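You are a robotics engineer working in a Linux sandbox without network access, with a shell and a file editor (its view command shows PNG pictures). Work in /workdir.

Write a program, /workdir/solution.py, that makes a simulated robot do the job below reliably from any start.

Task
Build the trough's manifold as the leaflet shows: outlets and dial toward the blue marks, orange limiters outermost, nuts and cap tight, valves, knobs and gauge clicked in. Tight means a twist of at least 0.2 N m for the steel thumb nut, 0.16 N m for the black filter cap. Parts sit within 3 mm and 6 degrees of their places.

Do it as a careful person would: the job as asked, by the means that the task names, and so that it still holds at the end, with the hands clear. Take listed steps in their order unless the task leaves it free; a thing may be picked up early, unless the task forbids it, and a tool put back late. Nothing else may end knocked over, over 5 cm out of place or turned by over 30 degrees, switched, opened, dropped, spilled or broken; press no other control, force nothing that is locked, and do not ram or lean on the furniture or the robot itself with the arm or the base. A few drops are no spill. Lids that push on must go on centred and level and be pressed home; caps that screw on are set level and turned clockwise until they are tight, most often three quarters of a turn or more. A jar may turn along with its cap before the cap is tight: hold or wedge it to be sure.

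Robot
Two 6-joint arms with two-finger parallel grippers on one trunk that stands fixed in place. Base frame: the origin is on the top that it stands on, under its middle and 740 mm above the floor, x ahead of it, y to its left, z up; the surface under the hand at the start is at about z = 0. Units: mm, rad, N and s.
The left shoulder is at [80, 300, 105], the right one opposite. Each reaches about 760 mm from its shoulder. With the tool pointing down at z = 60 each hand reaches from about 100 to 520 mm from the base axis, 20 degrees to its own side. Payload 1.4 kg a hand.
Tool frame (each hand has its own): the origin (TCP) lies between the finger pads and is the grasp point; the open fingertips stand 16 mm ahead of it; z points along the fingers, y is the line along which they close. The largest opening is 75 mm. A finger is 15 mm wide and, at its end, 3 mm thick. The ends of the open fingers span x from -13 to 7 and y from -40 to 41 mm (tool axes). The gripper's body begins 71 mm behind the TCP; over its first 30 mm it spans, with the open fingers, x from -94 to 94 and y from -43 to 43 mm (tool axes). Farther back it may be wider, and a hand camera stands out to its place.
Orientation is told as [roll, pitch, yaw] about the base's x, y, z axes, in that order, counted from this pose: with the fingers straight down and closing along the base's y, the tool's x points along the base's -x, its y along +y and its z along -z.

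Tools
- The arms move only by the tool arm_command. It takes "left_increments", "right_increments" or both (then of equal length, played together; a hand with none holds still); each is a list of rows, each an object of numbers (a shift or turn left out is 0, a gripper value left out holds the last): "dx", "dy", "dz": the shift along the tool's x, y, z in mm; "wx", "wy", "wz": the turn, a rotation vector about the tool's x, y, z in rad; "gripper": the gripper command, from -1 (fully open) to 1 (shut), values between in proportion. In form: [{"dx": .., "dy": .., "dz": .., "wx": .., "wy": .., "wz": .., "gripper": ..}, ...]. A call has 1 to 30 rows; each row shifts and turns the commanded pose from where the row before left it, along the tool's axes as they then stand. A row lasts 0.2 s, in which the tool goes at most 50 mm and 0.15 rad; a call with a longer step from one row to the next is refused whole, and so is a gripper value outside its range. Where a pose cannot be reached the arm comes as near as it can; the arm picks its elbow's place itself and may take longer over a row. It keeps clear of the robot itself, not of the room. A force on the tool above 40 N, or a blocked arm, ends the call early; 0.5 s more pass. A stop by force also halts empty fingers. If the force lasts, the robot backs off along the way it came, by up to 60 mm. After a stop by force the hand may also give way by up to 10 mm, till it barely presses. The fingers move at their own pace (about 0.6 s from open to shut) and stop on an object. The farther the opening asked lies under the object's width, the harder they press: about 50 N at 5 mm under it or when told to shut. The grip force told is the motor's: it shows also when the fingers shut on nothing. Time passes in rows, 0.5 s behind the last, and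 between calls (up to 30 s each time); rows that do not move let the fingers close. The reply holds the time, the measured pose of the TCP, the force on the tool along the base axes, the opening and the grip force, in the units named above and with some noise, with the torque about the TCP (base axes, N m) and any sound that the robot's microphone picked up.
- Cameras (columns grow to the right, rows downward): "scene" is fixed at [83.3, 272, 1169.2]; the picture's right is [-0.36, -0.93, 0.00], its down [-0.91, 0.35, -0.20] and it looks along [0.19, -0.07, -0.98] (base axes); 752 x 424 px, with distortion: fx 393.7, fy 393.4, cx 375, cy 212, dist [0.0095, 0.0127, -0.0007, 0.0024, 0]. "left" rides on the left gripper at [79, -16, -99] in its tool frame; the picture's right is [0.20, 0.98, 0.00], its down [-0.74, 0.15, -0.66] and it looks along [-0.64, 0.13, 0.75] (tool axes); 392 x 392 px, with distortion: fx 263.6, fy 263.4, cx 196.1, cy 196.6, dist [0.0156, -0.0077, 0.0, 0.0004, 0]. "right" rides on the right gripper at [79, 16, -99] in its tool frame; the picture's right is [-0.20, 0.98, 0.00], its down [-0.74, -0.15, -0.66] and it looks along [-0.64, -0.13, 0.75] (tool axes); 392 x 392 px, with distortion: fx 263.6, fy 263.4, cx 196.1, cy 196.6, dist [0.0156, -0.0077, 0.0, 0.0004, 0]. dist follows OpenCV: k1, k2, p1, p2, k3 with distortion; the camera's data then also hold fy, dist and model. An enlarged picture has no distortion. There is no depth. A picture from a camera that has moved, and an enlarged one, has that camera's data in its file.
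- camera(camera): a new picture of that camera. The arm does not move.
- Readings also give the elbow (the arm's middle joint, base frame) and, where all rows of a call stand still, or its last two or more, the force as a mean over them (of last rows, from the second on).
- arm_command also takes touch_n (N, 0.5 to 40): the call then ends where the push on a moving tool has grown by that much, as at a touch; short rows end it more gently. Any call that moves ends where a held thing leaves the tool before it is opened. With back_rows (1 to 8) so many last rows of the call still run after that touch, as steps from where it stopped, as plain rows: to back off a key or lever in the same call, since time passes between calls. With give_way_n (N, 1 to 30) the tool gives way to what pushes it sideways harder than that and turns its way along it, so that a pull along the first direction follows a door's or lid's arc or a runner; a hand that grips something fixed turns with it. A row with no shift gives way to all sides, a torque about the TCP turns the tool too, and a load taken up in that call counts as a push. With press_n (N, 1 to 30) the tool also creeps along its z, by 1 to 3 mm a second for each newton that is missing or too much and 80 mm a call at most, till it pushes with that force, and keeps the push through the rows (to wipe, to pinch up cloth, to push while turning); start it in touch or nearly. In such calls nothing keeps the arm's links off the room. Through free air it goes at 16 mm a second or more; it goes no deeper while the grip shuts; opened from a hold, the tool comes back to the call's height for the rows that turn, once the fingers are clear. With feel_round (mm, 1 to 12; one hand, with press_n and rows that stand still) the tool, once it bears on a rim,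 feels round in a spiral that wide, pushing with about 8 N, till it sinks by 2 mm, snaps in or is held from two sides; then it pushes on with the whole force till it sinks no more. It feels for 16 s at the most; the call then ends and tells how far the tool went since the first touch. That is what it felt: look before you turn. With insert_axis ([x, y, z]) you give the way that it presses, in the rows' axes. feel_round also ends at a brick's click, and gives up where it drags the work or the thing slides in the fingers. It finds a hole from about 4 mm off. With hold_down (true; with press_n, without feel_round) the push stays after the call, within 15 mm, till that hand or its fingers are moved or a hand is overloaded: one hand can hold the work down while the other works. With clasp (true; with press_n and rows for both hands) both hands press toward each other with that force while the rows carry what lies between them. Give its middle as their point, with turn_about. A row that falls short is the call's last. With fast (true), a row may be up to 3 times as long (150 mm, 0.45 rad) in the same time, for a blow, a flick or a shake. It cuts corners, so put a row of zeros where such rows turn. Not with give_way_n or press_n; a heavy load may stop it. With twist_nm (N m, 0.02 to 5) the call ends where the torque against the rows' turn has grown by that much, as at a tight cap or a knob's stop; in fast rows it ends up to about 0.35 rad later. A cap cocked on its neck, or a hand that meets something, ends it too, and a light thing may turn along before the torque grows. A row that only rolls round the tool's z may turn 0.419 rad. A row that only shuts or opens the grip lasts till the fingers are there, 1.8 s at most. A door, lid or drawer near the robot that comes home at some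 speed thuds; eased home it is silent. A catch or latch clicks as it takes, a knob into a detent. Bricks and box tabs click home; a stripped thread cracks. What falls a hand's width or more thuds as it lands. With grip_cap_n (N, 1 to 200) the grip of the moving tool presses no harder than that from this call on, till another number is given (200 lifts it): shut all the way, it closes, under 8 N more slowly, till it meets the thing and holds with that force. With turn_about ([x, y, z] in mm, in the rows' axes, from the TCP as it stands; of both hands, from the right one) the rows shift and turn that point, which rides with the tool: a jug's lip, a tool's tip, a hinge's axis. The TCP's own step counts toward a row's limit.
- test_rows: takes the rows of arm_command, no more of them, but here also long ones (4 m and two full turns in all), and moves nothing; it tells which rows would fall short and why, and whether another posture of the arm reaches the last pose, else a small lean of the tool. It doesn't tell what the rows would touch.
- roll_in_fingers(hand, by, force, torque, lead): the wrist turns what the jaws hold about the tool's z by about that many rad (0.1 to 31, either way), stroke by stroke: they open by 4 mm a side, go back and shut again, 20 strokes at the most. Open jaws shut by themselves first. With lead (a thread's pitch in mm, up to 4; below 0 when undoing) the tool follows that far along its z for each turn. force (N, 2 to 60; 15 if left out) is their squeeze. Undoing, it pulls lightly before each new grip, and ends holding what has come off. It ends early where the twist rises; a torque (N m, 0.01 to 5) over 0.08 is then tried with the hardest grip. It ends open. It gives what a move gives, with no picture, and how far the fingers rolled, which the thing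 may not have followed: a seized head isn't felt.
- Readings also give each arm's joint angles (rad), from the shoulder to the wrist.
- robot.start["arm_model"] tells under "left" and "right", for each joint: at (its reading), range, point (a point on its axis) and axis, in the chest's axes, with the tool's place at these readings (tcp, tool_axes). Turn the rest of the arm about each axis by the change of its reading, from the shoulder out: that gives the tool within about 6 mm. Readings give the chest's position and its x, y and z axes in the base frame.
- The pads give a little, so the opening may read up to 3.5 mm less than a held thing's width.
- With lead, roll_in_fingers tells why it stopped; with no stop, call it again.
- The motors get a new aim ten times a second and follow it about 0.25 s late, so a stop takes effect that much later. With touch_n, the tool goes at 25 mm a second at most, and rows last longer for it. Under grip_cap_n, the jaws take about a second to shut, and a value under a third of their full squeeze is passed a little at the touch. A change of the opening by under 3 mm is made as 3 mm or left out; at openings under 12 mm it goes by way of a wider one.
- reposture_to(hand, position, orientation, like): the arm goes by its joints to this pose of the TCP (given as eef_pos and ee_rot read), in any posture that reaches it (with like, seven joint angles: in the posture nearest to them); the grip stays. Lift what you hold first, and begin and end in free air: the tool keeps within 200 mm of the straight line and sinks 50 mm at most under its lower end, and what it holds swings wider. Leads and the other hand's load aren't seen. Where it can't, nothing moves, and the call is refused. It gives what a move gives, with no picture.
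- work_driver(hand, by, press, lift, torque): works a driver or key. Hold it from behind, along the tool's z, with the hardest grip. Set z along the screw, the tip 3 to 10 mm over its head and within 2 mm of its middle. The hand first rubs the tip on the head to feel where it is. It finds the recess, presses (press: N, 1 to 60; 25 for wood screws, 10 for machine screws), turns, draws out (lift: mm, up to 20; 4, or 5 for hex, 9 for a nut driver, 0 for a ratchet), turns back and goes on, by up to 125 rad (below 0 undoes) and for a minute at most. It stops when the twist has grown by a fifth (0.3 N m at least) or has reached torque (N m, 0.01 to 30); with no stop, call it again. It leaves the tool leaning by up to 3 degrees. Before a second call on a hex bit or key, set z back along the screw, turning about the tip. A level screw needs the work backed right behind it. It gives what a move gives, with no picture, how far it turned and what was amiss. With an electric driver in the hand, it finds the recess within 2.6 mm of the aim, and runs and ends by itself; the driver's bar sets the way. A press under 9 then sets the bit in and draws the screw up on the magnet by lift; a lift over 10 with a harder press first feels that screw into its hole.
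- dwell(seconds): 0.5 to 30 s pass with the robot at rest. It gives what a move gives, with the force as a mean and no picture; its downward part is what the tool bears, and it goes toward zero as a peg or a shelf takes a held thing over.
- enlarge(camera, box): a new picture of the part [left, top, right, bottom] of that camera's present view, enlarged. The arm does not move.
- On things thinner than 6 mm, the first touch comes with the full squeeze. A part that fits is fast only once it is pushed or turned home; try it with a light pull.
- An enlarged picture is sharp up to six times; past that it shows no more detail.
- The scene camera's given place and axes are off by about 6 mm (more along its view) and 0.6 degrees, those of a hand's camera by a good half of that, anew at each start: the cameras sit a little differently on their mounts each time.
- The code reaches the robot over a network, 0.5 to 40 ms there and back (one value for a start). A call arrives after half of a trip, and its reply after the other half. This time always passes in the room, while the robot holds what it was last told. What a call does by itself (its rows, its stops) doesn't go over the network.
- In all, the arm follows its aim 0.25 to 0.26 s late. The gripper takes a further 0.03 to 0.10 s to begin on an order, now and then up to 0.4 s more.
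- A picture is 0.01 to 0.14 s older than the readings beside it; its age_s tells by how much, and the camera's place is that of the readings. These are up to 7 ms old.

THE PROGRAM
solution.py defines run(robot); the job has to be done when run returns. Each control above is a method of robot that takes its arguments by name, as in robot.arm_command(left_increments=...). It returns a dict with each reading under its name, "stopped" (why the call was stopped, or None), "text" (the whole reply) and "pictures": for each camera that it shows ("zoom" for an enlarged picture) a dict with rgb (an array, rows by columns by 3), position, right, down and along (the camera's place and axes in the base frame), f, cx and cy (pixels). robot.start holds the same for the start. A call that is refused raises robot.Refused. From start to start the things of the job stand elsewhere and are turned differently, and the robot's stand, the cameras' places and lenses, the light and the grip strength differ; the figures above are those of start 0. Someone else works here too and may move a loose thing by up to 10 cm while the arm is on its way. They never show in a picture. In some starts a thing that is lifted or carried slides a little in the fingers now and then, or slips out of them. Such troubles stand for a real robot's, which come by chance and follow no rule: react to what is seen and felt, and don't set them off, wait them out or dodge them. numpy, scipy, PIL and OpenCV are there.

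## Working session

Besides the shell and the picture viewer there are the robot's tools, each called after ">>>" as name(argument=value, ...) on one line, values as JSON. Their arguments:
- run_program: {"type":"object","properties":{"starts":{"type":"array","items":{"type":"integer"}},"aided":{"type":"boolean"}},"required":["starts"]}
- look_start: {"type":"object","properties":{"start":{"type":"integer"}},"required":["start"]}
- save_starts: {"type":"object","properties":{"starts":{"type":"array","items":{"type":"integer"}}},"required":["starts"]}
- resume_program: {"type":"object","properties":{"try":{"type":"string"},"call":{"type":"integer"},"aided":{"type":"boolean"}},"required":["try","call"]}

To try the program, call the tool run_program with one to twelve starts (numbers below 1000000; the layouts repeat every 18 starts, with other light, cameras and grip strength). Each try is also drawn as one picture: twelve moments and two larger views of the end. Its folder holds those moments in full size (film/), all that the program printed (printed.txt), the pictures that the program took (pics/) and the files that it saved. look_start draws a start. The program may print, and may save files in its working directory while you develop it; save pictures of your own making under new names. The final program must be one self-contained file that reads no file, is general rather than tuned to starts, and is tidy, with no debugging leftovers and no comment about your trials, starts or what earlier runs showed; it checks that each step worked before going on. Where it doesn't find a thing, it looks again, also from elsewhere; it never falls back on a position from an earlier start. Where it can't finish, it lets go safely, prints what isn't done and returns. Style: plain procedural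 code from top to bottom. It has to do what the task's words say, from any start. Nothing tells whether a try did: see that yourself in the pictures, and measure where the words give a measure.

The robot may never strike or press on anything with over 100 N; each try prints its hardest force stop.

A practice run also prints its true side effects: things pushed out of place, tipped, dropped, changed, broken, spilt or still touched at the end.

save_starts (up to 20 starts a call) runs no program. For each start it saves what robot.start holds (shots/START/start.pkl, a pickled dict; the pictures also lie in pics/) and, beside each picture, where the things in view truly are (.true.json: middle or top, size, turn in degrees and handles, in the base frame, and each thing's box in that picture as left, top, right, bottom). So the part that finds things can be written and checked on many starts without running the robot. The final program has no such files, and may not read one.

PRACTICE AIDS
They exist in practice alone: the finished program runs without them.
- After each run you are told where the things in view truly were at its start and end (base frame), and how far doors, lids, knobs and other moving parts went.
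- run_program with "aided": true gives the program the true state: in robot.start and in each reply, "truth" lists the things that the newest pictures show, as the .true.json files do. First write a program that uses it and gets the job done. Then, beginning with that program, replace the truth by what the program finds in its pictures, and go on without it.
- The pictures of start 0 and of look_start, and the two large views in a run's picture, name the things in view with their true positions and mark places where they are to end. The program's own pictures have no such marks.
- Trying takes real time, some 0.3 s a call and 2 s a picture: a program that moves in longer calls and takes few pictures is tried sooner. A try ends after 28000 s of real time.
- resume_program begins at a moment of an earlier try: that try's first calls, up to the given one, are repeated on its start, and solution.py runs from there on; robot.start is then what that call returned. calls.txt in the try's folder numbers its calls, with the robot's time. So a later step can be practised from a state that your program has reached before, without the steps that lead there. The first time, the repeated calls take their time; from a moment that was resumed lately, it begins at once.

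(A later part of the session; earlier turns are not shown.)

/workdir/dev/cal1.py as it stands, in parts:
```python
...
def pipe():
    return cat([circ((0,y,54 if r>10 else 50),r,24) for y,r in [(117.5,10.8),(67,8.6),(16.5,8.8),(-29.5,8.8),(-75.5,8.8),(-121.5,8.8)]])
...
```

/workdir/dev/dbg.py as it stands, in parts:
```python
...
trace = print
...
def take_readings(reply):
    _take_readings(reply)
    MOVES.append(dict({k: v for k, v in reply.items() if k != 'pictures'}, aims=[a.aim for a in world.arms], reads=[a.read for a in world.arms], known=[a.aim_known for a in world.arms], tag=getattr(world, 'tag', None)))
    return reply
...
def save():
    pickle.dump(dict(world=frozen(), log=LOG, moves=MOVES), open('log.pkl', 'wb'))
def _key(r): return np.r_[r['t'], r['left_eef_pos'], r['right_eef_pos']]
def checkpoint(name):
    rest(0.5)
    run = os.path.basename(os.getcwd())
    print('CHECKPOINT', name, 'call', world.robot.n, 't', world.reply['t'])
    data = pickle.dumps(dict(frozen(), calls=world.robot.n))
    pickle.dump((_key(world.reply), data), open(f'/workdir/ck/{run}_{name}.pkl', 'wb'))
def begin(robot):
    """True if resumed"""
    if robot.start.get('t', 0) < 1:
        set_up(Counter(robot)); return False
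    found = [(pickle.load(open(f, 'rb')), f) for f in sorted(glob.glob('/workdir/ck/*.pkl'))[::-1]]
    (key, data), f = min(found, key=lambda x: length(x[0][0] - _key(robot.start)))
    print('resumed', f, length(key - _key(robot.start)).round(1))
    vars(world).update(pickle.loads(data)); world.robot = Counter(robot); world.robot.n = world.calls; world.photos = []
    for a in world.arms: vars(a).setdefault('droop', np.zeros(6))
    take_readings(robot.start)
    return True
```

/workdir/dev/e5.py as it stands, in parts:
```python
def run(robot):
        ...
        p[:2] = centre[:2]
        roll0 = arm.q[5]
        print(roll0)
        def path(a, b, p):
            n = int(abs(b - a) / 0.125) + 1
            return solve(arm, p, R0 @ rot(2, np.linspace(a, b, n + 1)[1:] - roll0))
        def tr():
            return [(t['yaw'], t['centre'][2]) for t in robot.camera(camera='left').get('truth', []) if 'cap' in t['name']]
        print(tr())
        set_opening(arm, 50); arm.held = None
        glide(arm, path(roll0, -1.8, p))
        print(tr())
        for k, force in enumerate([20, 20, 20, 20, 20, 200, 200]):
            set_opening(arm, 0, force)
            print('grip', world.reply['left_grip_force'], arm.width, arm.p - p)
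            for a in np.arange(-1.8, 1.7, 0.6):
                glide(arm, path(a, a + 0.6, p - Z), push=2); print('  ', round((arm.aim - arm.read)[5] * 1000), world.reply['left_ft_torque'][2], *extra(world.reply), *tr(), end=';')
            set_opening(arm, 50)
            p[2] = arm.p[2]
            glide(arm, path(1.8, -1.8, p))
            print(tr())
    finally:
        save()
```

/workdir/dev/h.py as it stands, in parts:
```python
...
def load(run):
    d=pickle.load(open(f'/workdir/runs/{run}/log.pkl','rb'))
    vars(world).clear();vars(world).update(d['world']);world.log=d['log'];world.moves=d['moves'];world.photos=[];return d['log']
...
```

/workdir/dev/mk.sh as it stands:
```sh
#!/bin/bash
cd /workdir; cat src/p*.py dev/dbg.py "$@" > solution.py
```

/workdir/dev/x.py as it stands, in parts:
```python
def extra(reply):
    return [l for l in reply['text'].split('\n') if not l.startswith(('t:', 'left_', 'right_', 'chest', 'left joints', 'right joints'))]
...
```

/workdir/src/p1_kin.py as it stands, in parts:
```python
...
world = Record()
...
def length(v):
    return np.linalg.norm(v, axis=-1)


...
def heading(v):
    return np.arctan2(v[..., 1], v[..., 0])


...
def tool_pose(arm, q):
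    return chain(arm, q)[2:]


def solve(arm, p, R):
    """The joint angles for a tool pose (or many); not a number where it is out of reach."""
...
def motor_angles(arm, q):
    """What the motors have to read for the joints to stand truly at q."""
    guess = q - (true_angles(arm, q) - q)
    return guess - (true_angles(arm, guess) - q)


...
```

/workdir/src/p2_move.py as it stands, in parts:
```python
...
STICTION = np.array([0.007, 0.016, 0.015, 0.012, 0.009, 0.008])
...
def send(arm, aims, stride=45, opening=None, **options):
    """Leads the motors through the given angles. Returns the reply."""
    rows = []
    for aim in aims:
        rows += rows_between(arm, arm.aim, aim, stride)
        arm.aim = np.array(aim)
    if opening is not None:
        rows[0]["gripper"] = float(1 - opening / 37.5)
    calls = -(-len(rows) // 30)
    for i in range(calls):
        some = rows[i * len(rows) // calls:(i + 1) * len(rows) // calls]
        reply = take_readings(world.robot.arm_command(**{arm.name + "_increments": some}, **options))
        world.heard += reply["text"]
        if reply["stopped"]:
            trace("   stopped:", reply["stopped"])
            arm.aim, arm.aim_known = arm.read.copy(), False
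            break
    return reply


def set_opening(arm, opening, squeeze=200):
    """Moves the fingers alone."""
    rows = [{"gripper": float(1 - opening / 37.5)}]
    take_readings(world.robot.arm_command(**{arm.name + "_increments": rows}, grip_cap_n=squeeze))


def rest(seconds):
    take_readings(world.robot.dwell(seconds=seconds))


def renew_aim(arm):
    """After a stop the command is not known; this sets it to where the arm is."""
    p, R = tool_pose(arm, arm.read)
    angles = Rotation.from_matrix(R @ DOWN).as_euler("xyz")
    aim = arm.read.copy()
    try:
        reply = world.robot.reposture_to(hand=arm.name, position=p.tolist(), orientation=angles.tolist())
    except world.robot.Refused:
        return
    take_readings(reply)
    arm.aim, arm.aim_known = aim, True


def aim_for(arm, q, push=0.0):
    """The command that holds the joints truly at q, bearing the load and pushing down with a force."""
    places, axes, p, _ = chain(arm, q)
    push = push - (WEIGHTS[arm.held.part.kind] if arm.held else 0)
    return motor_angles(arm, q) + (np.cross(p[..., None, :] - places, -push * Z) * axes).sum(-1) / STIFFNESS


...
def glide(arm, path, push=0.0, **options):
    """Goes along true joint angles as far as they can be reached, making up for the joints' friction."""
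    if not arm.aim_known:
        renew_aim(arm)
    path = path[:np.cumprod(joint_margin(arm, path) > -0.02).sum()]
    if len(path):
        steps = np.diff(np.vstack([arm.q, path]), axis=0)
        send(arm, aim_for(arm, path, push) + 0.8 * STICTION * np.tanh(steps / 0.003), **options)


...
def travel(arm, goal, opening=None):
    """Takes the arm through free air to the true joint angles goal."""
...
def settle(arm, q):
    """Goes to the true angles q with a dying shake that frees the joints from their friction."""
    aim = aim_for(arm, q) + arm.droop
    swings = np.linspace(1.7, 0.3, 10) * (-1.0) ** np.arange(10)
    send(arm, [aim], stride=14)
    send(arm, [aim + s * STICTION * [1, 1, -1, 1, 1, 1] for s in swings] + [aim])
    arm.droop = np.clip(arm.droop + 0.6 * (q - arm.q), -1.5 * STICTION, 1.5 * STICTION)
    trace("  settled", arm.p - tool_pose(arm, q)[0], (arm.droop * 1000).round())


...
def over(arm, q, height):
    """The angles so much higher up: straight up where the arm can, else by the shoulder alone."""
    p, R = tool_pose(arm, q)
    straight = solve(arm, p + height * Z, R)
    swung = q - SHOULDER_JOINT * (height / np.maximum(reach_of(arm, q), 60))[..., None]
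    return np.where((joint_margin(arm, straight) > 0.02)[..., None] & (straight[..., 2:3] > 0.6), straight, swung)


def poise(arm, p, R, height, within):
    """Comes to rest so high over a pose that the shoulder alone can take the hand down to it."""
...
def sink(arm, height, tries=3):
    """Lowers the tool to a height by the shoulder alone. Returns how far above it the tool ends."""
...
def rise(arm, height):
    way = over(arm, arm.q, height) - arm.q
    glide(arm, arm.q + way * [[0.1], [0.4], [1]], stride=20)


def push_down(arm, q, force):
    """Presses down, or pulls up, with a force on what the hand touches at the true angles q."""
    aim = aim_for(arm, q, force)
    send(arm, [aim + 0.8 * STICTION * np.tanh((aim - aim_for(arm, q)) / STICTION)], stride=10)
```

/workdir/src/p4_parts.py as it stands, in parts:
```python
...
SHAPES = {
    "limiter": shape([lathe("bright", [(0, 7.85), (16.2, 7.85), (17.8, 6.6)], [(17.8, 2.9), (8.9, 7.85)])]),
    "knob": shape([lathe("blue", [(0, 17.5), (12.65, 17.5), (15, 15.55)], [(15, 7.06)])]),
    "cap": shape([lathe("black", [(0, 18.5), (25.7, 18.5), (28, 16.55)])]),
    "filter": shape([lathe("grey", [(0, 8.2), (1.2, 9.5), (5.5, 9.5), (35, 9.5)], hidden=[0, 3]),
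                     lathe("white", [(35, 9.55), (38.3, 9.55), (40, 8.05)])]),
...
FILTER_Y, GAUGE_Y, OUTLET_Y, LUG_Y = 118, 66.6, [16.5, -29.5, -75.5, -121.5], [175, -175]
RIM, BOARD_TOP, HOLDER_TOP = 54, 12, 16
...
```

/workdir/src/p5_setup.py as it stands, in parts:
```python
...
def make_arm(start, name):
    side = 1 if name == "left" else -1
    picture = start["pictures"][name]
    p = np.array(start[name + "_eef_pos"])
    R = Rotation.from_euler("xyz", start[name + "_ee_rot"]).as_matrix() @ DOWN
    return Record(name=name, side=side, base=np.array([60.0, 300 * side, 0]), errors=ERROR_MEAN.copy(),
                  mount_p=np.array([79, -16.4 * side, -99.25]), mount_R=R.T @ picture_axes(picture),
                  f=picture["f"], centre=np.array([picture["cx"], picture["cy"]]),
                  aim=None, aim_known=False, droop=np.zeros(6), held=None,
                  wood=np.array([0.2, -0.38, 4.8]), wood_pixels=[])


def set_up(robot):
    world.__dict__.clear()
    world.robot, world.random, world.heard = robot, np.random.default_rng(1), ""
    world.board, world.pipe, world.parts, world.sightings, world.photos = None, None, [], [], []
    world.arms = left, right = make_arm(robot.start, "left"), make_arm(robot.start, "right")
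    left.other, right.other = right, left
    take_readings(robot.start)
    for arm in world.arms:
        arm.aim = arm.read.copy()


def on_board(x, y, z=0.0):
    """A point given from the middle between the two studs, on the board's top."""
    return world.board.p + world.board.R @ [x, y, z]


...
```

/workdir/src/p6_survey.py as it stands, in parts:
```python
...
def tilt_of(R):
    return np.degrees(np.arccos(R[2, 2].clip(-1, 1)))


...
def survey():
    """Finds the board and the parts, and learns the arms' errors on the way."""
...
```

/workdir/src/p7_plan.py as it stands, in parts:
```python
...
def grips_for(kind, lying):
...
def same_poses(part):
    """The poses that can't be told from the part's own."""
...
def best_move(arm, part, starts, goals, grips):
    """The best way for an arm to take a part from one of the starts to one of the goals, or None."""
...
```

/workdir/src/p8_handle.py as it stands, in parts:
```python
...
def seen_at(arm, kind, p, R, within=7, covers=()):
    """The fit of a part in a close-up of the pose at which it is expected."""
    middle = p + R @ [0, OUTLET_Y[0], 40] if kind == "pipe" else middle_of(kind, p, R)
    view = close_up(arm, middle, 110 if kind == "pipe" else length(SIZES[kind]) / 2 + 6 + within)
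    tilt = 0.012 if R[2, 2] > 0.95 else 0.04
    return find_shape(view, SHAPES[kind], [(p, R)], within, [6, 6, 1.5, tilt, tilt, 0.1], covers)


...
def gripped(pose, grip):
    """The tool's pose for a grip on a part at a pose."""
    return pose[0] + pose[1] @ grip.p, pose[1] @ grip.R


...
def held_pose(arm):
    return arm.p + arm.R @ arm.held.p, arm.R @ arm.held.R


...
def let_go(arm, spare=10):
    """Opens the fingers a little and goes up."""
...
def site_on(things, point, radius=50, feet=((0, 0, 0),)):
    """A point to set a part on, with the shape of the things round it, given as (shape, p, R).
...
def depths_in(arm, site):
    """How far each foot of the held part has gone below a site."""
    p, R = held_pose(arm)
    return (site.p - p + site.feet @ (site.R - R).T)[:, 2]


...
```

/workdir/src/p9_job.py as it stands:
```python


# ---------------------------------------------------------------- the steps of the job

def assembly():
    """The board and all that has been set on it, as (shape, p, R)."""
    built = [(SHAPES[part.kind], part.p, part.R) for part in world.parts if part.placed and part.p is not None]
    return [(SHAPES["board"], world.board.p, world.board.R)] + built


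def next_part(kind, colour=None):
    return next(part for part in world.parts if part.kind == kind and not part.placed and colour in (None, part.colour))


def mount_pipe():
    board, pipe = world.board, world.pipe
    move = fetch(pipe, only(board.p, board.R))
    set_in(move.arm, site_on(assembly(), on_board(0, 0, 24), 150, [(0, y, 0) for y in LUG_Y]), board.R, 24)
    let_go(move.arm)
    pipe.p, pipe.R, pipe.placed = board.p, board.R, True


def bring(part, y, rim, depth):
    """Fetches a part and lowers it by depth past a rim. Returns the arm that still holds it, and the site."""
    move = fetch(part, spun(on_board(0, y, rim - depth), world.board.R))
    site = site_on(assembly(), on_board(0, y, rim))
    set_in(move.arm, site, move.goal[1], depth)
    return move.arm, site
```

>>> resume_program(try="023_start0", call=484, aided=true)

```text
start 0: the program ran to its end; ended at 727 s after 116 calls; force stops 0; side effects: none; picture: runs/024_start0/film.png
truly, at the start (base frame, mm): brass manifold pipe middle [487.0, 276.0, 27.0], turned -89.0 degrees; mesh filter middle [218.0, 644.0, 20.0], turned 132.0 degrees; orange flow limiter middle [511.0, 34.0, 9.0], turned 4.0 degrees; green flow limiter middle [199.0, 125.0, 9.0], turned 92.0 degrees; green flow limiter middle [152.0, -199.0, 9.0], turned -82.0 degrees; orange flow limiter middle [233.0, -52.0, 9.0], turned 38.0 degrees; steel thumb nut middle [320.0, 562.0, 11.0], turned 80.0 degrees; steel thumb nut middle [222.0, 587.0, 11.0], turned 164.0 degrees; black filter cap middle [311.0, 714.0, 14.0], turned 152.0 degrees; white valve head middle [409.0, 210.0, 12.0], turned -177.0 degrees; blue valve knob middle [250.0, -158.0, 8.0], turned -70.0 degrees; white valve head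 middle [162.0, -280.0, 12.0], turned -141.0 degrees; blue valve knob middle [596.0, -27.0, 8.0], turned -4.0 degrees; white valve head middle [211.0, 183.0, 12.0], turned -10.0 degrees; blue valve knob middle [563.0, -135.0, 8.0], turned -134.0 degrees; white valve head middle [285.0, -9.0, 12.0], turned 51.0 degrees
truly, at the end (base frame, mm): brass manifold pipe middle [334.0, 260.0, 39.0], turned -90.0 degrees; orange flow limiter middle [511.0, 34.0, 9.0], turned 4.0 degrees; green flow limiter middle [336.0, 230.0, 47.0], turned 93.0 degrees; green flow limiter middle [152.0, -199.0, 9.0], turned -82.0 degrees; orange flow limiter middle [335.0, 276.0, 47.0], turned 32.0 degrees; steel thumb nut middle [333.0, 435.0, 34.0], turned -121.0 degrees; steel thumb nut middle [222.0, 587.0, 11.0], turned 164.0 degrees; black filter cap middle [334.0, 378.0, 70.0], turned -104.0 degrees; white valve head middle [409.0, 210.0, 12.0], turned -177.0 degrees; blue valve knob middle [250.0, -158.0, 8.0], turned -70.0 degrees; white valve head middle [162.0, -280.0, 12.0], turned -141.0 degrees; blue valve knob middle [596.0, -27.0, 8.0], turned -4.0 degrees; white valve head middle [211.0, 183.0, 12.0], turned -10.0 degrees; blue valve knob middle [563.0, -135.0, 8.0], turned -134.0 degrees; white valve head middle [285.0, -9.0, 12.0], turned 51.0 degrees; blue valve knob middle [339.0, -164.0, 8.0], turned 13.0 degrees
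resumed /workdir/ck/023_start0_capon.pkl 0.2
0.2447886888714311
[(-158.0, 75.0)]
[(-158.0, 75.0)]
grip 18.9 36.0 [ 0.1 -1.2  2.3]
   20 0.11 (168.0, 74.0);   16 0.12 (133.0, 74.0);   17 0.08 (99.0, 74.0);   18 0.1 (65.0, 74.0);   14 0.09 (30.0, 74.0);   14 0.06 (-4.0, 74.0);[(-4.0, 74.0)]
grip 19.0 36.4 [ 0.6 -1.6  2. ]
   14 0.11 (-38.0, 74.0);   18 0.09 (-72.0, 73.0);   14 0.1 (-107.0, 73.0);   16 0.08 (-141.0, 73.0);   16 0.08 (-175.0, 73.0);   19 0.12 (151.0, 73.0);[(151.0, 73.0)]
grip 17.9 36.0 [ 0.4 -0.3  3.6]
   16 0.09 (117.0, 73.0);   15 0.08 (82.0, 73.0);   17 0.06 (48.0, 72.0);   13 0.08 (14.0, 72.0);   17 0.11 (-20.0, 72.0);   16 0.07 (-55.0, 72.0);[(-55.0, 72.0)]
grip 17.9 35.6 [ 0.9 -1.9  3.2]
   16 0.06 (-88.0, 72.0);   12 0.1 (-122.0, 72.0);   14 0.08 (-156.0, 72.0);   17 0.09 (170.0, 71.0);   11 0.11 (135.0, 71.0);   19 0.09 (102.0, 71.0);[(102.0, 71.0)]
grip 18.3 35.6 [ 2.  -1.6  3.3]
   12 0.11 (68.0, 71.0);   17 0.03 (34.0, 71.0);   17 0.07 (0.0, 71.0);   11 0.08 (-34.0, 71.0);   13 0.12 (-69.0, 70.0);   11 0.11 (-103.0, 70.0);[(-103.0, 70.0)]
grip 38.2 0.0 [-0.5 -2.3  4.9]
   11 0.05 (-103.0, 70.0);   10 0.05 (-103.0, 70.0);   12 0.03 (-103.0, 70.0);   19 0.07 (-103.0, 70.0);   10 0.02 (-103.0, 70.0);   17 0.04 (-104.0, 70.0);[(-104.0, 70.0)]
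grip 30.6 0.0 [ 1.2 -1.8  4.9]
   15 0.01 (-104.0, 70.0);   11 0.01 (-104.0, 70.0);   13 0.04 (-104.0, 70.0);   9 0.04 (-104.0, 70.0);   8 0.07 (-104.0, 70.0);   10 0.03 (-104.0, 70.0);[(-104.0, 70.0)]
```

```bash
cd /workdir && python - <<'E'
s=open('dev/e5.py').read()
s=s.replace("p[2] = arm.p[2]","p[2] -= 1").replace("[20, 20, 20, 20, 20, 200, 200]","[20] * 10 + [200, 200]").replace("np.arange(-1.8, 1.7, 0.6)","([-1.8] if k < 5 else np.arange(-1.8, 1.7, 0.6))").replace("path(a, a + 0.6, p - Z)","path(a, a + (3.6 if k < 5 else 0.6), p - Z)").replace("        roll0 =","        p[2] -= 3\n        roll0 =")
s=s.replace("            print(tr())\n    finally","            print()\n            if k == 4: checkpoint('cap5')\n        checkpoint('capdone')\n    finally")
open('dev/e5.py','w').write(s)
E
dev/mk.sh dev/x.py dev/e5.py
```

```text
(no output)
```

>>> resume_program(try="023_start0", call=484, aided=true)

```text
start 0: the program ran to its end; ended at 815 s after 140 calls; force stops 0; side effects: none; picture: runs/025_start0/film.png
truly, at the start (base frame, mm): brass manifold pipe middle [487.0, 276.0, 27.0], turned -89.0 degrees; mesh filter middle [218.0, 644.0, 20.0], turned 132.0 degrees; orange flow limiter middle [511.0, 34.0, 9.0], turned 4.0 degrees; green flow limiter middle [199.0, 125.0, 9.0], turned 92.0 degrees; green flow limiter middle [152.0, -199.0, 9.0], turned -82.0 degrees; orange flow limiter middle [233.0, -52.0, 9.0], turned 38.0 degrees; steel thumb nut middle [320.0, 562.0, 11.0], turned 80.0 degrees; steel thumb nut middle [222.0, 587.0, 11.0], turned 164.0 degrees; black filter cap middle [311.0, 714.0, 14.0], turned 152.0 degrees; white valve head middle [409.0, 210.0, 12.0], turned -177.0 degrees; blue valve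 knob middle [250.0, -158.0, 8.0], turned -70.0 degrees; white valve head middle [162.0, -280.0, 12.0], turned -141.0 degrees; blue valve knob middle [596.0, -27.0, 8.0], turned -4.0 degrees; white valve head middle [211.0, 183.0, 12.0], turned -10.0 degrees; blue valve knob middle [563.0, -135.0, 8.0], turned -134.0 degrees; white valve head middle [285.0, -9.0, 12.0], turned 51.0 degrees
truly, at the end (base frame, mm): brass manifold pipe middle [324.0, 255.0, 39.0], turned -89.0 degrees; orange flow limiter middle [511.0, 34.0, 9.0], turned 4.0 degrees; green flow limiter middle [326.0, 226.0, 47.0], turned 94.0 degrees; green flow limiter middle [152.0, -199.0, 9.0], turned -82.0 degrees; orange flow limiter middle [325.0, 271.0, 47.0], turned 31.0 degrees; steel thumb nut middle [321.0, 431.0, 34.0], turned -120.0 degrees; steel thumb nut middle [222.0, 587.0, 11.0], turned 164.0 degrees; black filter cap middle [323.0, 373.0, 70.0], turned -157.0 degrees; white valve head middle [409.0, 210.0, 12.0], turned -177.0 degrees; blue valve knob middle [250.0, -158.0, 8.0], turned -70.0 degrees; white valve head middle [162.0, -280.0, 12.0], turned -141.0 degrees; blue valve knob middle [596.0, -27.0, 8.0], turned -4.0 degrees; white valve head middle [211.0, 183.0, 12.0], turned -10.0 degrees; blue valve knob middle [563.0, -135.0, 8.0], turned -134.0 degrees; white valve head middle [285.0, -9.0, 12.0], turned 51.0 degrees; blue valve knob middle [339.0, -164.0, 8.0], turned 13.0 degrees
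5.0, 74.0);
grip 18.4 36.4 [ 1.6 -0.9  2.9]
   13 0.08 (150.0, 73.0);
grip 18.4 36.4 [ 1.6 -1.9  2.6]
   18 0.07 (-56.0, 72.0);
grip 18.9 36.4 [ 1.1 -1.2  2.9]
   17 0.08 (99.0, 71.0);
grip 18.0 36.0 [ 2.2 -1.7  2.7]
   20 0.11 (-106.0, 70.0);
CHECKPOINT cap5 call 507 t 676.1
grip 18.1 36.0 [ 2.2 -1.5  2.1]
   29 0.15 (-139.0, 70.0);   51 0.36 (-158.0, 70.0);   44 0.27 (-159.0, 70.0);   53 0.5 (-159.0, 70.0);   45 0.33 (-159.0, 70.0);   55 0.41 (-159.0, 70.0);
grip 19.0 36.4 [ 2.6 -1.5  2.3]
   49 0.41 (-159.0, 70.0);   43 0.36 (-159.0, 70.0);   38 0.25 (-159.0, 70.0);   stopped: stopped in row 5 (left hand): the held thing left the tool; the commanded pose is now the measured one
   0 -0.02 stopped in row 5 (left hand): the held thing left the tool; the commanded pose is now the measured one (-158.0, 70.0);   13 0.09 (-158.0, 70.0);   1 0.01 (-158.0, 70.0);
grip 18.5 36.4 [-1.2 -1.5 -0.4]
   46 0.44 (-158.0, 70.0);   41 0.33 (-158.0, 70.0);   35 0.31 (-158.0, 70.0);   29 0.19 (-158.0, 70.0);   26 0.21 (-158.0, 70.0);   47 0.41 (-158.0, 70.0);
grip 19.5 36.0 [-1.6 -0.9  0.8]
   90 0.39 (-158.0, 70.0);   89 0.39 (-158.0, 70.0);   84 0.32 (-158.0, 70.0);   77 0.24 (-158.0, 70.0);   74 0.19 (-158.0, 70.0);   87 0.33 (-158.0, 70.0);
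grip 18.4 36.0 [-1.3 -0.4 -0. ]
   94 0.43 (-158.0, 70.0);   88 0.35 (-158.0, 70.0);   89 0.32 (-158.0, 70.0);   81 0.17 (-158.0, 70.0);   stopped: stopped in row 5 (left hand): the held thing left the tool; the commanded pose is now the measured one
   0 0.0 stopped in row 5 (left hand): the held thing left the tool; the commanded pose is now the measured one (-158.0, 70.0);   3 0.08 (-158.0, 70.0);
grip 49.6 35.6 [-1.9 -2.4 -1.3]
   97 0.94 (-158.0, 70.0);   75 0.62 (-158.0, 70.0);   59 0.51 (-159.0, 70.0);   84 0.89 (-160.0, 70.0);   stopped: stopped in row 5 (left hand): the held thing left the tool; the commanded pose is now the measured one
   0 0.02 stopped in row 5 (left hand): the held thing left the tool; the commanded pose is now the measured one (-163.0, 70.0);   5 0.15 (-163.0, 70.0);
grip 50.1 36.0 [12.4 -1.   3.5]
   133 1.06 (-162.0, 70.0);   23 0.0 (-162.0, 70.0);   stopped: stopped in row 1 (left hand): the held thing left the tool; the commanded pose is now the measured one
   0 0.0 stopped in row 1 (left hand): the held thing left the tool; the commanded pose is now the measured one (-162.0, 70.0);   3 0.06 (-162.0, 70.0);   -14 0.07 (-162.0, 70.0);   -12 0.06 (-162.0, 70.0);
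CHECKPOINT capdone call 575 t 814.9
```

```bash
cd /workdir && python - <<'E'
def sub(f,a,b,n=1):
    s=open(f).read(); assert s.count(a)>=1,(f,a); open(f,'w').write(s.replace(a,b) if n==0 else s.replace(a,b,n))
s=open('src/p2_move.py').read()
s=s[:s.index('def renew_aim')]+s[s.index('def aim_for'):]
s=s.replace('''    if not arm.aim_known:
        renew_aim(arm)
''','')
s=s.replace("arm.aim, arm.aim_known = arm.read.copy(), False","arm.aim = arm.read + aim_for(arm, arm.q) - motor_angles(arm, arm.q) * 1 if False else arm.read.copy()".split(' if False')[0].split(' + ')[0]+".copy()")
s=s.replace(" + arm.droop\n","\n").replace('''    arm.droop = np.clip(arm.droop + 0.6 * (q - arm.q), -1.5 * STICTION, 1.5 * STICTION)
    trace("  settled", arm.p - tool_pose(arm, q)[0], (arm.droop * 1000).round())''','''    arm.aim = aim + 0.7 * (arm.q - q)
    trace("  settled", arm.p - tool_pose(arm, q)[0], ((arm.q - q) * 1000).round())''')
s=s.replace('''    """Goes to the true angles q with a dying shake that frees the joints from their friction."""''','''    """Goes to the true angles q with a dying shake that frees the joints from their friction.

    Where they then come to rest also tells where the command really is.
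    """''')
open('src/p2_move.py','w').write(s)
sub('src/p5_setup.py','aim=None, aim_known=False, droop=np.zeros(6), held=None,\n                 ','aim=None, held=None,')
sub('dev/dbg.py',"    for a in world.arms: vars(a).setdefault('droop', np.zeros(6))\n","")
sub('dev/dbg.py'," known=[a.aim_known for a in world.arms],","")
sub('dev/x.py',"arm.aim, arm.aim_known = arm.read.copy(), False","arm.aim = arm.read.copy()")
sub('src/p9_job.py','''def assembly():
    """The board and all that has been set on it, as (shape, p, R)."""
    built = [(SHAPES[part.kind], part.p, part.R) for part in world.parts if part.placed and part.p is not None]
    return [(SHAPES["board"], world.board.p, world.board.R)] + built
''','''def assembly(with_board=False):
    """All that has been set on the board and can be seen, as (shape, p, R)."""
    built = [(SHAPES[part.kind], part.p, part.R) for part in world.parts if part.placed and part.kind != "limiter"]
    return built + [(SHAPES["board"], world.board.p, world.board.R)] * with_board
''')
sub('src/p9_job.py','site_on(assembly(), on_board(0, 0, 24)','site_on(assembly(True), on_board(0, 0, 24)')
sub('src/p9_job.py','site_on(assembly(), on_board(0, y, rim))','site_on(assembly(part.kind == "nut"), on_board(0, y, rim))')
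E
grep -n "arm.aim = " src/p2_move.py
cat > dev/e5.py <<'E'
def after(arm, part, site, z):
    rest(0.5)
    fit = seen_at(arm, part.kind, np.r_[site.p[:2], site.p[2] - z], part.R, 8, [(SHAPES['pipe'], world.pipe.p, world.pipe.R)])
    print('AFTER', part.kind, fit.p - site.p, fit.R[:, 2], round(fit.share, 2), round(fit.colour, 2), round(fit.count), tr(arm, part.kind))
    return fit
def tr(arm, kind):
    return [(t['yaw'], t['tilt'], t['centre']) for t in world.robot.camera(camera=arm.name).get('truth', []) if kind in t['name'] and t['centre'][2] > 50]
def run(robot):
    if not begin(robot): survey(); checkpoint('survey')
    try:
        arm = world.arms[0]
        cap = next_part('cap'); cap.p, cap.R, cap.placed = on_board(0, FILTER_Y, 44), np.eye(3), True
        f = [p for p in world.parts if p.kind == 'filter'][0]; f.p = on_board(0, FILTER_Y, 26)
        rise(arm, 50)
        part = next_part('valve'); print(part.p)
        arm, site = bring(part, OUTLET_Y[0], RIM, 5)
        print('lean', tilt_of(-arm.R))
        let_go(arm); part.R = np.eye(3)
        fit = after(arm, part, site, 5)
        part.p = fit.p
        checkpoint('valveon')
        move = best_move(arm, part, same_poses(part), same_poses(part), grips_for('valve', False))
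        p, R = gripped(move.start, move.grip)
        print('lean', tilt_of(-R))
        travel(arm, over(arm, solve(arm, p, R), 30), opening=36)
        fit = after(arm, part, site, 5)
        p, R = gripped((fit.p, move.start[1]), move.grip)
        poise(arm, p, R, 8, 1.5); sink(arm, p[2])
        set_opening(arm, 0)
        q, p0 = arm.q.copy(), arm.p.copy()
        for f in (5, 10, 15, 20, 25, 30, 0, -5, 0):
            push_down(arm, q, f); print(f, arm.p - p0, round(tilt_of(-arm.R), 1), arm.force, extra(world.reply), tr(arm, 'valve'))
        set_opening(arm, 36); rise(arm, 40)
        fit = after(arm, part, site, 9)
        part.p, part.placed = on_board(0, OUTLET_Y[0], 45), True
        checkpoint('valve1')
    finally:
        save()
E
dev/mk.sh dev/x.py dev/e5.py
```

```text
136:        arm.aim = np.array(aim)
146:            arm.aim = arm.read.copy()
241:    arm.aim = aim + 0.7 * (arm.q - q)
```

>>> resume_program(try="025_start0", call=507, aided=true)

```text
start 0: the program crashed; ended at 668 s after 18 calls; force stops 0; side effects: mf board is still touched; mf dome is still touched; picture: runs/026_start0/film.png
truly, at the start (base frame, mm): brass manifold pipe middle [487.0, 276.0, 27.0], turned -89.0 degrees; mesh filter middle [218.0, 644.0, 20.0], turned 132.0 degrees; orange flow limiter middle [511.0, 34.0, 9.0], turned 4.0 degrees; green flow limiter middle [199.0, 125.0, 9.0], turned 92.0 degrees; green flow limiter middle [152.0, -199.0, 9.0], turned -82.0 degrees; orange flow limiter middle [233.0, -52.0, 9.0], turned 38.0 degrees; steel thumb nut middle [320.0, 562.0, 11.0], turned 80.0 degrees; steel thumb nut middle [222.0, 587.0, 11.0], turned 164.0 degrees; black filter cap middle [311.0, 714.0, 14.0], turned 152.0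 degrees; white valve head middle [409.0, 210.0, 12.0], turned -177.0 degrees; blue valve knob middle [250.0, -158.0, 8.0], turned -70.0 degrees; white valve head middle [162.0, -280.0, 12.0], turned -141.0 degrees; blue valve knob middle [596.0, -27.0, 8.0], turned -4.0 degrees; white valve head middle [211.0, 183.0, 12.0], turned -10.0 degrees; blue valve knob middle [563.0, -135.0, 8.0], turned -134.0 degrees; white valve head middle [285.0, -9.0, 12.0], turned 51.0 degrees
truly, at the end (base frame, mm): brass manifold pipe middle [256.0, 160.0, 64.0], turned -59.0 degrees; orange flow limiter middle [511.0, 34.0, 9.0], turned 4.0 degrees; green flow limiter middle [274.0, 134.0, 68.0], turned 124.0 degrees; green flow limiter middle [152.0, -199.0, 9.0], turned -82.0 degrees; orange flow limiter middle [250.0, 173.0, 74.0], turned 61.0 degrees; steel thumb nut middle [167.0, 311.0, 83.0], turned -91.0 degrees; steel thumb nut middle [222.0, 587.0, 11.0], turned 164.0 degrees; black filter cap middle [199.0, 256.0, 112.0], turned -163.0 degrees; blue valve knob middle [250.0, -158.0, 8.0], turned -70.0 degrees; white valve head middle [162.0, -280.0, 12.0], turned -141.0 degrees; blue valve knob middle [596.0, -27.0, 8.0], turned -4.0 degrees; blue valve knob middle [563.0, -135.0, 8.0], turned -134.0 degrees; white valve head middle [338.0, -82.0, 12.0], turned -51.0 degrees; blue valve knob middle [339.0, -164.0, 8.0], turned 13.0 degrees; pressure gauge middle [58.0, 586.0, 11.0], turned 108.0 degrees; manifold board middle [250.0, 160.0, 43.0], turned -59.0 degrees
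resumed /workdir/ck/025_start0_cap5.pkl 25.3
[291.7   2.8  11.7]
valve left 3.0 final [291.7   2.8  11.7]
  see valve [0. 0. 0.] 0.0 0.0 0
  ! a valve is lost
valve left 3.0 final [291.7   2.8  11.7]
  ! no free way for the left arm
valve left 3.0 final [291.7   2.8  11.7]
  ! no free way for the left arm
valve left 3.0 final [291.7   2.8  11.7]
  ! no free way for the left arm
valve left 3.0 final [291.7   2.8  11.7]
  ! no free way for the left arm
valve left 3.0 final [291.7   2.8  11.7]
  ! no free way for the left arm
Traceback (most recent call last):
  File "solution.py", line 1795, in run
    arm, site = bring(part, OUTLET_Y[0], RIM, 5)
                ~~~~~^^^^^^^^^^^^^^^^^^^^^^^^^^^
  File "solution.py", line 1701, in bring
    move = fetch(part, spun(on_board(0, y, rim - depth), world.board.R))
  File "solution.py", line 1676, in fetch
    raise Trouble("the %s can't be picked up" % part.kind)
<run_path>.Trouble: the valve can't be picked up
```

```bash
cd /workdir && cat > dev/cks.py <<'E'
import pickle,glob,sys,os
for f in sorted(glob.glob('/workdir/ck/*.pkl')):
    n=os.path.basename(f)[:-4]
    if len(sys.argv)>1 and not any(n.startswith(a) for a in sys.argv[1:]): continue
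    t=pickle.load(open(f,'rb'))[0][0];run='_'.join(n.split('_')[:2])
    c=[l.split() for l in open(f'/workdir/runs/{run}/calls.txt')]
    print(n,t,[l[0] for l in c if l[0].isdigit() and abs(float(l[1])-t)<0.11 and l[3]=='dwell'])
E
python dev/cks.py 025; python - <<'E'
s=open('/workdir/dev/dbg.py').read()
s=s.replace("    vars(world).update(pickle.loads(data))","    assert length(key - _key(robot.start)) < 3\n    vars(world).update(pickle.loads(data))")
open('/workdir/dev/dbg.py','w').write(s)
E
dev/mk.sh dev/x.py dev/e5.py
```

```text
025_start0_cap5 676.1 ['514']
025_start0_capdone 814.9 ['624']
```

>>> resume_program(try="025_start0", call=514, aided=true)

```text
start 0: the program crashed; ended at 686 s after 5 calls; force stops 0; side effects: none; picture: runs/027_start0/film.png
truly, at the start (base frame, mm): brass manifold pipe middle [487.0, 276.0, 27.0], turned -89.0 degrees; mesh filter middle [218.0, 644.0, 20.0], turned 132.0 degrees; orange flow limiter middle [511.0, 34.0, 9.0], turned 4.0 degrees; green flow limiter middle [199.0, 125.0, 9.0], turned 92.0 degrees; green flow limiter middle [152.0, -199.0, 9.0], turned -82.0 degrees; orange flow limiter middle [233.0, -52.0, 9.0], turned 38.0 degrees; steel thumb nut middle [320.0, 562.0, 11.0], turned 80.0 degrees; steel thumb nut middle [222.0, 587.0, 11.0], turned 164.0 degrees; black filter cap middle [311.0, 714.0, 14.0], turned 152.0 degrees; white valve head middle [409.0, 210.0, 12.0], turned -177.0 degrees; blue valve knob middle [250.0, -158.0, 8.0], turned -70.0 degrees; white valve head middle [162.0, -280.0, 12.0], turned -141.0 degrees; blue valve knob middle [596.0, -27.0, 8.0], turned -4.0 degrees; white valve head middle [211.0, 183.0, 12.0], turned -10.0 degrees; blue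 valve knob middle [563.0, -135.0, 8.0], turned -134.0 degrees; white valve head middle [285.0, -9.0, 12.0], turned 51.0 degrees
truly, at the end (base frame, mm): brass manifold pipe middle [333.0, 260.0, 39.0], turned -90.0 degrees; orange flow limiter middle [511.0, 34.0, 9.0], turned 4.0 degrees; green flow limiter middle [335.0, 230.0, 47.0], turned 93.0 degrees; green flow limiter middle [152.0, -199.0, 9.0], turned -82.0 degrees; orange flow limiter middle [335.0, 276.0, 47.0], turned 30.0 degrees; steel thumb nut middle [333.0, 435.0, 34.0], turned -121.0 degrees; steel thumb nut middle [222.0, 587.0, 11.0], turned 164.0 degrees; black filter cap middle [334.0, 378.0, 70.0], turned -106.0 degrees; white valve head middle [409.0, 210.0, 12.0], turned -177.0 degrees; white valve head middle [162.0, -280.0, 12.0], turned -141.0 degrees; blue valve knob middle [596.0, -27.0, 8.0], turned -4.0 degrees; white valve head middle [211.0, 183.0, 12.0], turned -10.0 degrees; blue valve knob middle [563.0, -135.0, 8.0], turned -134.0 degrees; white valve head middle [285.0, -9.0, 12.0], turned 51.0 degrees; blue valve knob middle [339.0, -164.0, 8.0], turned 13.0 degrees; pressure gauge middle [58.0, 586.0, 11.0], turned 108.0 degrees
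resumed /workdir/ck/025_start0_cap5.pkl 0.2
[291.7   2.8  11.7]
valve left 3.0 final [291.7   2.8  11.7]
  see valve [-0.6  0.2  0.8] 0.76 0.91 133
Traceback (most recent call last):
  File "solution.py", line 1796, in run
    arm, site = bring(part, OUTLET_Y[0], RIM, 5)
                ~~~~~^^^^^^^^^^^^^^^^^^^^^^^^^^^
  File "solution.py", line 1701, in bring
    move = fetch(part, spun(on_board(0, y, rim - depth), world.board.R))
  File "solution.py", line 1669, in fetch
    take(part, move)
    ~~~~^^^^^^^^^^^^
  File "solution.py", line 1526, in take
    poise(arm, p, R, 8, 2)
    ~~~~~^^^^^^^^^^^^^^^^^
  File "solution.py", line 420, in poise
    miss = length((lowered[0] - p)[:2]) + 100 * length(turn_vector(lowered[1] @ R.T)[2])
                                                ~~~~~~^^^^^^^^^^^^^^^^^^^^^^^^^^^^^^^^^^
  File "solution.py", line 28, in length
    return np.linalg.norm(v, axis=-1)
           ~~~~~~~~~~~~~~^^^^^^^^^^^^
numpy.exceptions.AxisError: axis -1 is out of bounds for array of dimension 0
```

```bash
cd /workdir && sed -i 's/100 \* length(turn_vector(lowered\[1\] @ R.T)\[2\])/100 * abs(turn_vector(lowered[1] @ R.T)[2])/' src/p2_move.py && dev/mk.sh dev/x.py dev/e5.py
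```

```text
(no output)
```

>>> resume_program(try="025_start0", call=514, aided=true)

```text
start 0: the program ran to its end; ended at 741 s after 62 calls; force stops 0; side effects: none; picture: runs/028_start0/film.png
truly, at the start (base frame, mm): brass manifold pipe middle [487.0, 276.0, 27.0], turned -89.0 degrees; mesh filter middle [218.0, 644.0, 20.0], turned 132.0 degrees; orange flow limiter middle [511.0, 34.0, 9.0], turned 4.0 degrees; green flow limiter middle [199.0, 125.0, 9.0], turned 92.0 degrees; green flow limiter middle [152.0, -199.0, 9.0], turned -82.0 degrees; orange flow limiter middle [233.0, -52.0, 9.0], turned 38.0 degrees; steel thumb nut middle [320.0, 562.0, 11.0], turned 80.0 degrees; steel thumb nut middle [222.0, 587.0, 11.0], turned 164.0 degrees; black filter cap middle [311.0, 714.0, 14.0], turned 152.0 degrees; white valve head middle [409.0, 210.0, 12.0], turned -177.0 degrees; blue valve knob middle [250.0, -158.0, 8.0], turned -70.0 degrees; white valve head middle [162.0, -280.0, 12.0], turned -141.0 degrees; blue valve knob middle [596.0, -27.0, 8.0], turned -4.0 degrees; white valve head middle [211.0, 183.0, 12.0], turned -10.0 degrees; blue valve knob middle [563.0, -135.0, 8.0], turned -134.0 degrees; white valve head middle [285.0, -9.0, 12.0], turned 51.0 degrees
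truly, at the end (base frame, mm): brass manifold pipe middle [334.0, 259.0, 39.0], turned -90.0 degrees; orange flow limiter middle [511.0, 34.0, 9.0], turned 4.0 degrees; green flow limiter middle [335.0, 230.0, 47.0], turned 93.0 degrees; green flow limiter middle [152.0, -199.0, 9.0], turned -82.0 degrees; steel thumb nut middle [333.0, 435.0, 34.0], turned -121.0 degrees; steel thumb nut middle [222.0, 587.0, 11.0], turned 164.0 degrees; black filter cap middle [334.0, 377.0, 70.0], turned -106.0 degrees; white valve head middle [409.0, 210.0, 12.0], turned -177.0 degrees; blue valve knob middle [250.0, -158.0, 8.0], turned -70.0 degrees; white valve head middle [162.0, -280.0, 12.0], turned -141.0 degrees; blue valve knob middle [596.0, -27.0, 8.0], turned -4.0 degrees; white valve head middle [211.0, 183.0, 12.0], turned -10.0 degrees; blue valve knob middle [563.0, -135.0, 8.0], turned -134.0 degrees; white valve head middle [335.0, 275.0, 76.0], turned -129.0 degrees; blue valve knob middle [339.0, -164.0, 8.0], turned 13.0 degrees; pressure gauge middle [58.0, 586.0, 11.0], turned 108.0 degrees
resumed /workdir/ck/025_start0_cap5.pkl 0.2
[291.7   2.8  11.7]
valve left 3.0 final [291.7   2.8  11.7]
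  see valve [-0.8  0.2  0.9] 0.78 0.91 135
  settled [4.  1.2 1.5] [ 7.  3. -8.  7. -9.  6.]
  settled [ 2.1 -1.   1.1] [  4.   8. -17.  11.  -0.   2.]
  at grip [0.8 1.9 1.9] [ 7.9  4.  -1.8]
  width 22.3 50.2
  held [1.2 2.3 0.9] [ 0.9 -0.4 -2.5] 0.75 140 22.3
  held [ 0.1  0.  -0. ] [-0.1 -0.   0.4] 0.85 156 22.3
  site [-1.1 -2.2 -1.4] [ 0.6 10.5  7.8] 0.77 128
  settled [ 1.  -1.3 -0.8] [ -1.  -1.   4. -17.   1.  11.]
  site [ 1.2 -1.7 -0. ] [-1.8 -4.6 -3.5] 0.7 122
  entry [5.6]
  depth [5.6]
lean 69.77928320128397
AFTER valve [-0.7  0.5 -7.3] [0. 0. 1.] 0.68 0.75 67 [(-129.0, 0, [335.0, 276.0, 77.0])]
CHECKPOINT valveon call 537 t 716.6
lean 0.0
AFTER valve [-0.7  4.5 -6.8] [-0. -0.  1.] 0.84 0.92 158 [(-129.0, 0, [335.0, 276.0, 77.0])]
  settled [-0.8 -0.8 -0.2] [-2. -1.  3.  0.  2. -1.]
5 [ 0.7  0.6 -0.4] 0.4 [-0.4 -0.3  6. ] [] [(-129.0, 0, [335.0, 276.0, 77.0])]
10 [ 0.7  0.1 -1.4] 0.5 [-1.7  1.1 11.4] [] [(-129.0, 0, [335.0, 276.0, 77.0])]
15 [ 0.9  0.8 -1.4] 0.5 [ 0.9 -0.7 17.8] [] [(-129.0, 0, [335.0, 276.0, 77.0])]
20 [ 0.9  0.4 -1.8] 0.5 [-1.  -0.2 20.6] [] [(-129.0, 0, [335.0, 276.0, 77.0])]
25 [ 1.2  0.3 -3.1] 0.8 [-1.9  0.5 25.5] ['heard: snap'] [(-129.0, 0, [335.0, 276.0, 76.0])]
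30 [-0.3  1.2 -5.3] 1.2 [-0.6 -1.2 27.8] [] [(-129.0, 0, [335.0, 276.0, 76.0])]
0 [ 0.6 -0.1 -0.8] 0.6 [ 1.7 -0.8  0.4] [] [(-129.0, 0, [335.0, 276.0, 76.0])]
-5 [-0.5  0.1 -0. ] 0.9 [ 0.6 -0.1 -7. ] [] [(-129.0, 0, [335.0, 275.0, 76.0])]
0 [ 0.8  0.3 -0.9] 0.6 [ 1.4  0.8 -1.2] [] [(-129.0, 0, [335.0, 275.0, 76.0])]
AFTER valve [-0.5  3.4 -7.6] [-0.  0.  1.] 0.8 0.93 150 [(-129.0, 0, [335.0, 275.0, 76.0])]
CHECKPOINT valve1 call 569 t 740.5
```

```bash
cd /workdir && python - <<'E'
s=open('dev/e5.py').read()
s=s[:s.index('        cap = next')]+'''        part = next_part('knob'); print(part.p)
        arm, site = bring(part, OUTLET_Y[0], 82, 8)
        q, p0 = arm.q.copy(), arm.p.copy()
        for f in (5, 10, 15, 20, 25, 30, 0, -5, 0):
            push_down(arm, q, f); print(f, depths_in(arm, site), arm.force, extra(world.reply), tr(arm, 'knob'))
        let_go(arm); part.R = np.eye(3)
        fit = after(arm, part, site, 10)
        part.p, part.placed = on_board(0, OUTLET_Y[0], 72), True
        checkpoint('knob1')
        part = next_part('gauge'); print(part.p)
        arm, site = bring(part, GAUGE_Y, RIM, 6)
        print('lean', tilt_of(-arm.R), 'spin', np.degrees(heading(held_pose(arm)[1][:, 0])))
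        let_go(arm)
        fit = after(arm, part, site, 8)
        part.p, part.R = fit.p, fit.R
        checkpoint('gaugeon')
    finally:
        save()
'''
open('dev/e5.py','w').write(s)
E
dev/mk.sh dev/x.py dev/e5.py; python dev/cks.py 028
```

```text
028_start0_valve1 740.5 ['576']
028_start0_valveon 716.6 ['544']
```

>>> resume_program(try="028_start0", call=576, aided=true)

```text
start 0: the program ran to its end; ended at 828 s after 77 calls; force stops 0; side effects: none; picture: runs/029_start0/film.png
truly, at the start (base frame, mm): brass manifold pipe middle [487.0, 276.0, 27.0], turned -89.0 degrees; mesh filter middle [218.0, 644.0, 20.0], turned 132.0 degrees; orange flow limiter middle [511.0, 34.0, 9.0], turned 4.0 degrees; green flow limiter middle [199.0, 125.0, 9.0], turned 92.0 degrees; green flow limiter middle [152.0, -199.0, 9.0], turned -82.0 degrees; orange flow limiter middle [233.0, -52.0, 9.0], turned 38.0 degrees; steel thumb nut middle [320.0, 562.0, 11.0], turned 80.0 degrees; steel thumb nut middle [222.0, 587.0, 11.0], turned 164.0 degrees; black filter cap middle [311.0, 714.0, 14.0], turned 152.0 degrees; white valve head middle [409.0, 210.0, 12.0], turned -177.0 degrees; blue valve knob middle [250.0, -158.0, 8.0], turned -70.0 degrees; white valve head middle [162.0, -280.0, 12.0], turned -141.0 degrees; blue valve knob middle [596.0, -27.0, 8.0], turned -4.0 degrees; white valve head middle [211.0, 183.0, 12.0], turned -10.0 degrees; blue valve knob middle [563.0, -135.0, 8.0], turned -134.0 degrees; white valve head middle [285.0, -9.0, 12.0], turned 51.0 degrees
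truly, at the end (base frame, mm): brass manifold pipe middle [333.0, 260.0, 39.0], turned -90.0 degrees; orange flow limiter middle [511.0, 34.0, 9.0], turned 4.0 degrees; green flow limiter middle [335.0, 231.0, 47.0], turned 93.0 degrees; green flow limiter middle [152.0, -199.0, 9.0], turned -82.0 degrees; steel thumb nut middle [333.0, 435.0, 34.0], turned -121.0 degrees; steel thumb nut middle [222.0, 587.0, 11.0], turned 164.0 degrees; black filter cap middle [334.0, 378.0, 70.0], turned -106.0 degrees; white valve head middle [409.0, 210.0, 12.0], turned -177.0 degrees; blue valve knob middle [250.0, -158.0, 8.0], turned -70.0 degrees; white valve head middle [162.0, -280.0, 12.0], turned -141.0 degrees; blue valve knob middle [596.0, -27.0, 8.0], turned -4.0 degrees; white valve head middle [211.0, 183.0, 12.0], turned -10.0 degrees; blue valve knob middle [563.0, -135.0, 8.0], turned -134.0 degrees; white valve head middle [335.0, 276.0, 76.0], turned -129.0 degrees; blue valve knob middle [335.0, 276.0, 92.0], turned -87.0 degrees; pressure gauge middle [334.0, 326.0, 89.0], turned 51.0 degrees
resumed /workdir/ck/028_start0_valve1.pkl 0.3
[ 333.4 -171.9    0. ]
knob left 2.0 final [ 333.4 -171.9    0. ]
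  see knob [-2.3  2.9 -1.5] 0.96 0.96 212
  settled [ 1.7 -0.6 -0.5] [  2.  11. -19.   7.  -0.  -1.]
  at grip [ 0.9 -0.5  1.8] [ 2.  -0.4 -3. ]
  width 33.1 49.6
  held [2.8 0.1 0.4] [ -7.1 -19.4  -1.4] 0.94 181 33.1
  held [ 0.1 -0.  -0.1] [1.2 3.  0.2] 0.92 188 33.1
  site [-0.1 -0.8  0.5] [-2.1  5.2  5.7] 0.79 136
  settled [-1.2  0.8  1.2] [ 2. -1. -5.  9. -3.  4.]
  site [ 0.1 -1.2  0. ] [ 2.4 -2.3 -2.4] 0.77 101
  settled [ 1.2 -0.2  0.6] [-0.  1. -3. -2.  2.  0.]
  settled [-0.1 -0.1 -0.2] [ 1. -3.  5. -4.  1. -2.]
  entry [3.5]
  depth [3.8]
5 [10.2] [0.7 0.2 4.7] [] [(-87.0, 1, [335.0, 276.0, 93.0])]
10 [11.1] [-0.7 -0.7  9.4] [] [(-87.0, 1, [335.0, 276.0, 93.0])]
15 [12.5] [-0.3  0.1 15. ] ['heard: snap'] [(-87.0, 1, [335.0, 276.0, 92.0])]
20 [13.] [-0.6  1.2 18.4] [] [(-87.0, 1, [335.0, 276.0, 92.0])]
25 [13.4] [-0.9  0.9 22.9] [] [(-87.0, 1, [335.0, 276.0, 92.0])]
30 [15.8] [ 1.2  0.3 26.7] [] [(-87.0, 1, [335.0, 276.0, 92.0])]
0 [10.] [-0.7  0.1 -4.8] [] [(-87.0, 0, [335.0, 276.0, 92.0])]
-5 [9.] [-0.5  0.4 -9.7] [] [(-87.0, 0, [335.0, 276.0, 92.0])]
0 [10.2] [-0.5  0.5 -5.9] [] [(-87.0, 0, [335.0, 276.0, 92.0])]
AFTER knob [ -0.5   0.9 -10.5] [ 0. -0.  1.] 0.95 0.97 205 [(-87.0, 0, [335.0, 276.0, 92.0])]
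CHECKPOINT knob1 call 618 t 793.9
[ 29.1 585.1  11.9]
gauge left 2.9 final [ 29.1 585.1  11.9]
  see gauge [-4.2 -2.9  3.1] 0.83 0.99 161
  settled [ 1.3  0.8 -1. ] [-2.  8. -7.  3.  3. -2.]
  at grip [-0.2  0.2  1. ] [ 7.3  1.5 -2.9]
  width 38.9 49.9
  held [-1.5  0.3 -0.9] [-9.2  7.7 -6.2] 0.82 158 38.9
  held [-0.1  0.   0.1] [-1.3  2.9 -0.1] 0.78 151 38.9
  site [ 0.1  3.4 -0.4] [0.1 3.8 7.2] 0.74 144
  settled [-0.4 -0.1 -0.7] [ 1.  3. -1.  8. -0. 10.]
  site [1.1 0.3 0.8] [ 4.7  2.2 -3.5] 0.76 150
  settled [-0.2  0.   0.5] [ 1. -5.  3. -5. -1. -8.]
  entry [6.2]
  depth [6.2]
lean 75.14629450173219 spin -40.47972422505069
AFTER gauge [ 1.3 -1.8 -7.9] [0. 0. 1.] 0.79 0.94 98 [(51.0, 0, [334.0, 326.0, 89.0])]
CHECKPOINT gaugeon call 646 t 827.9
```

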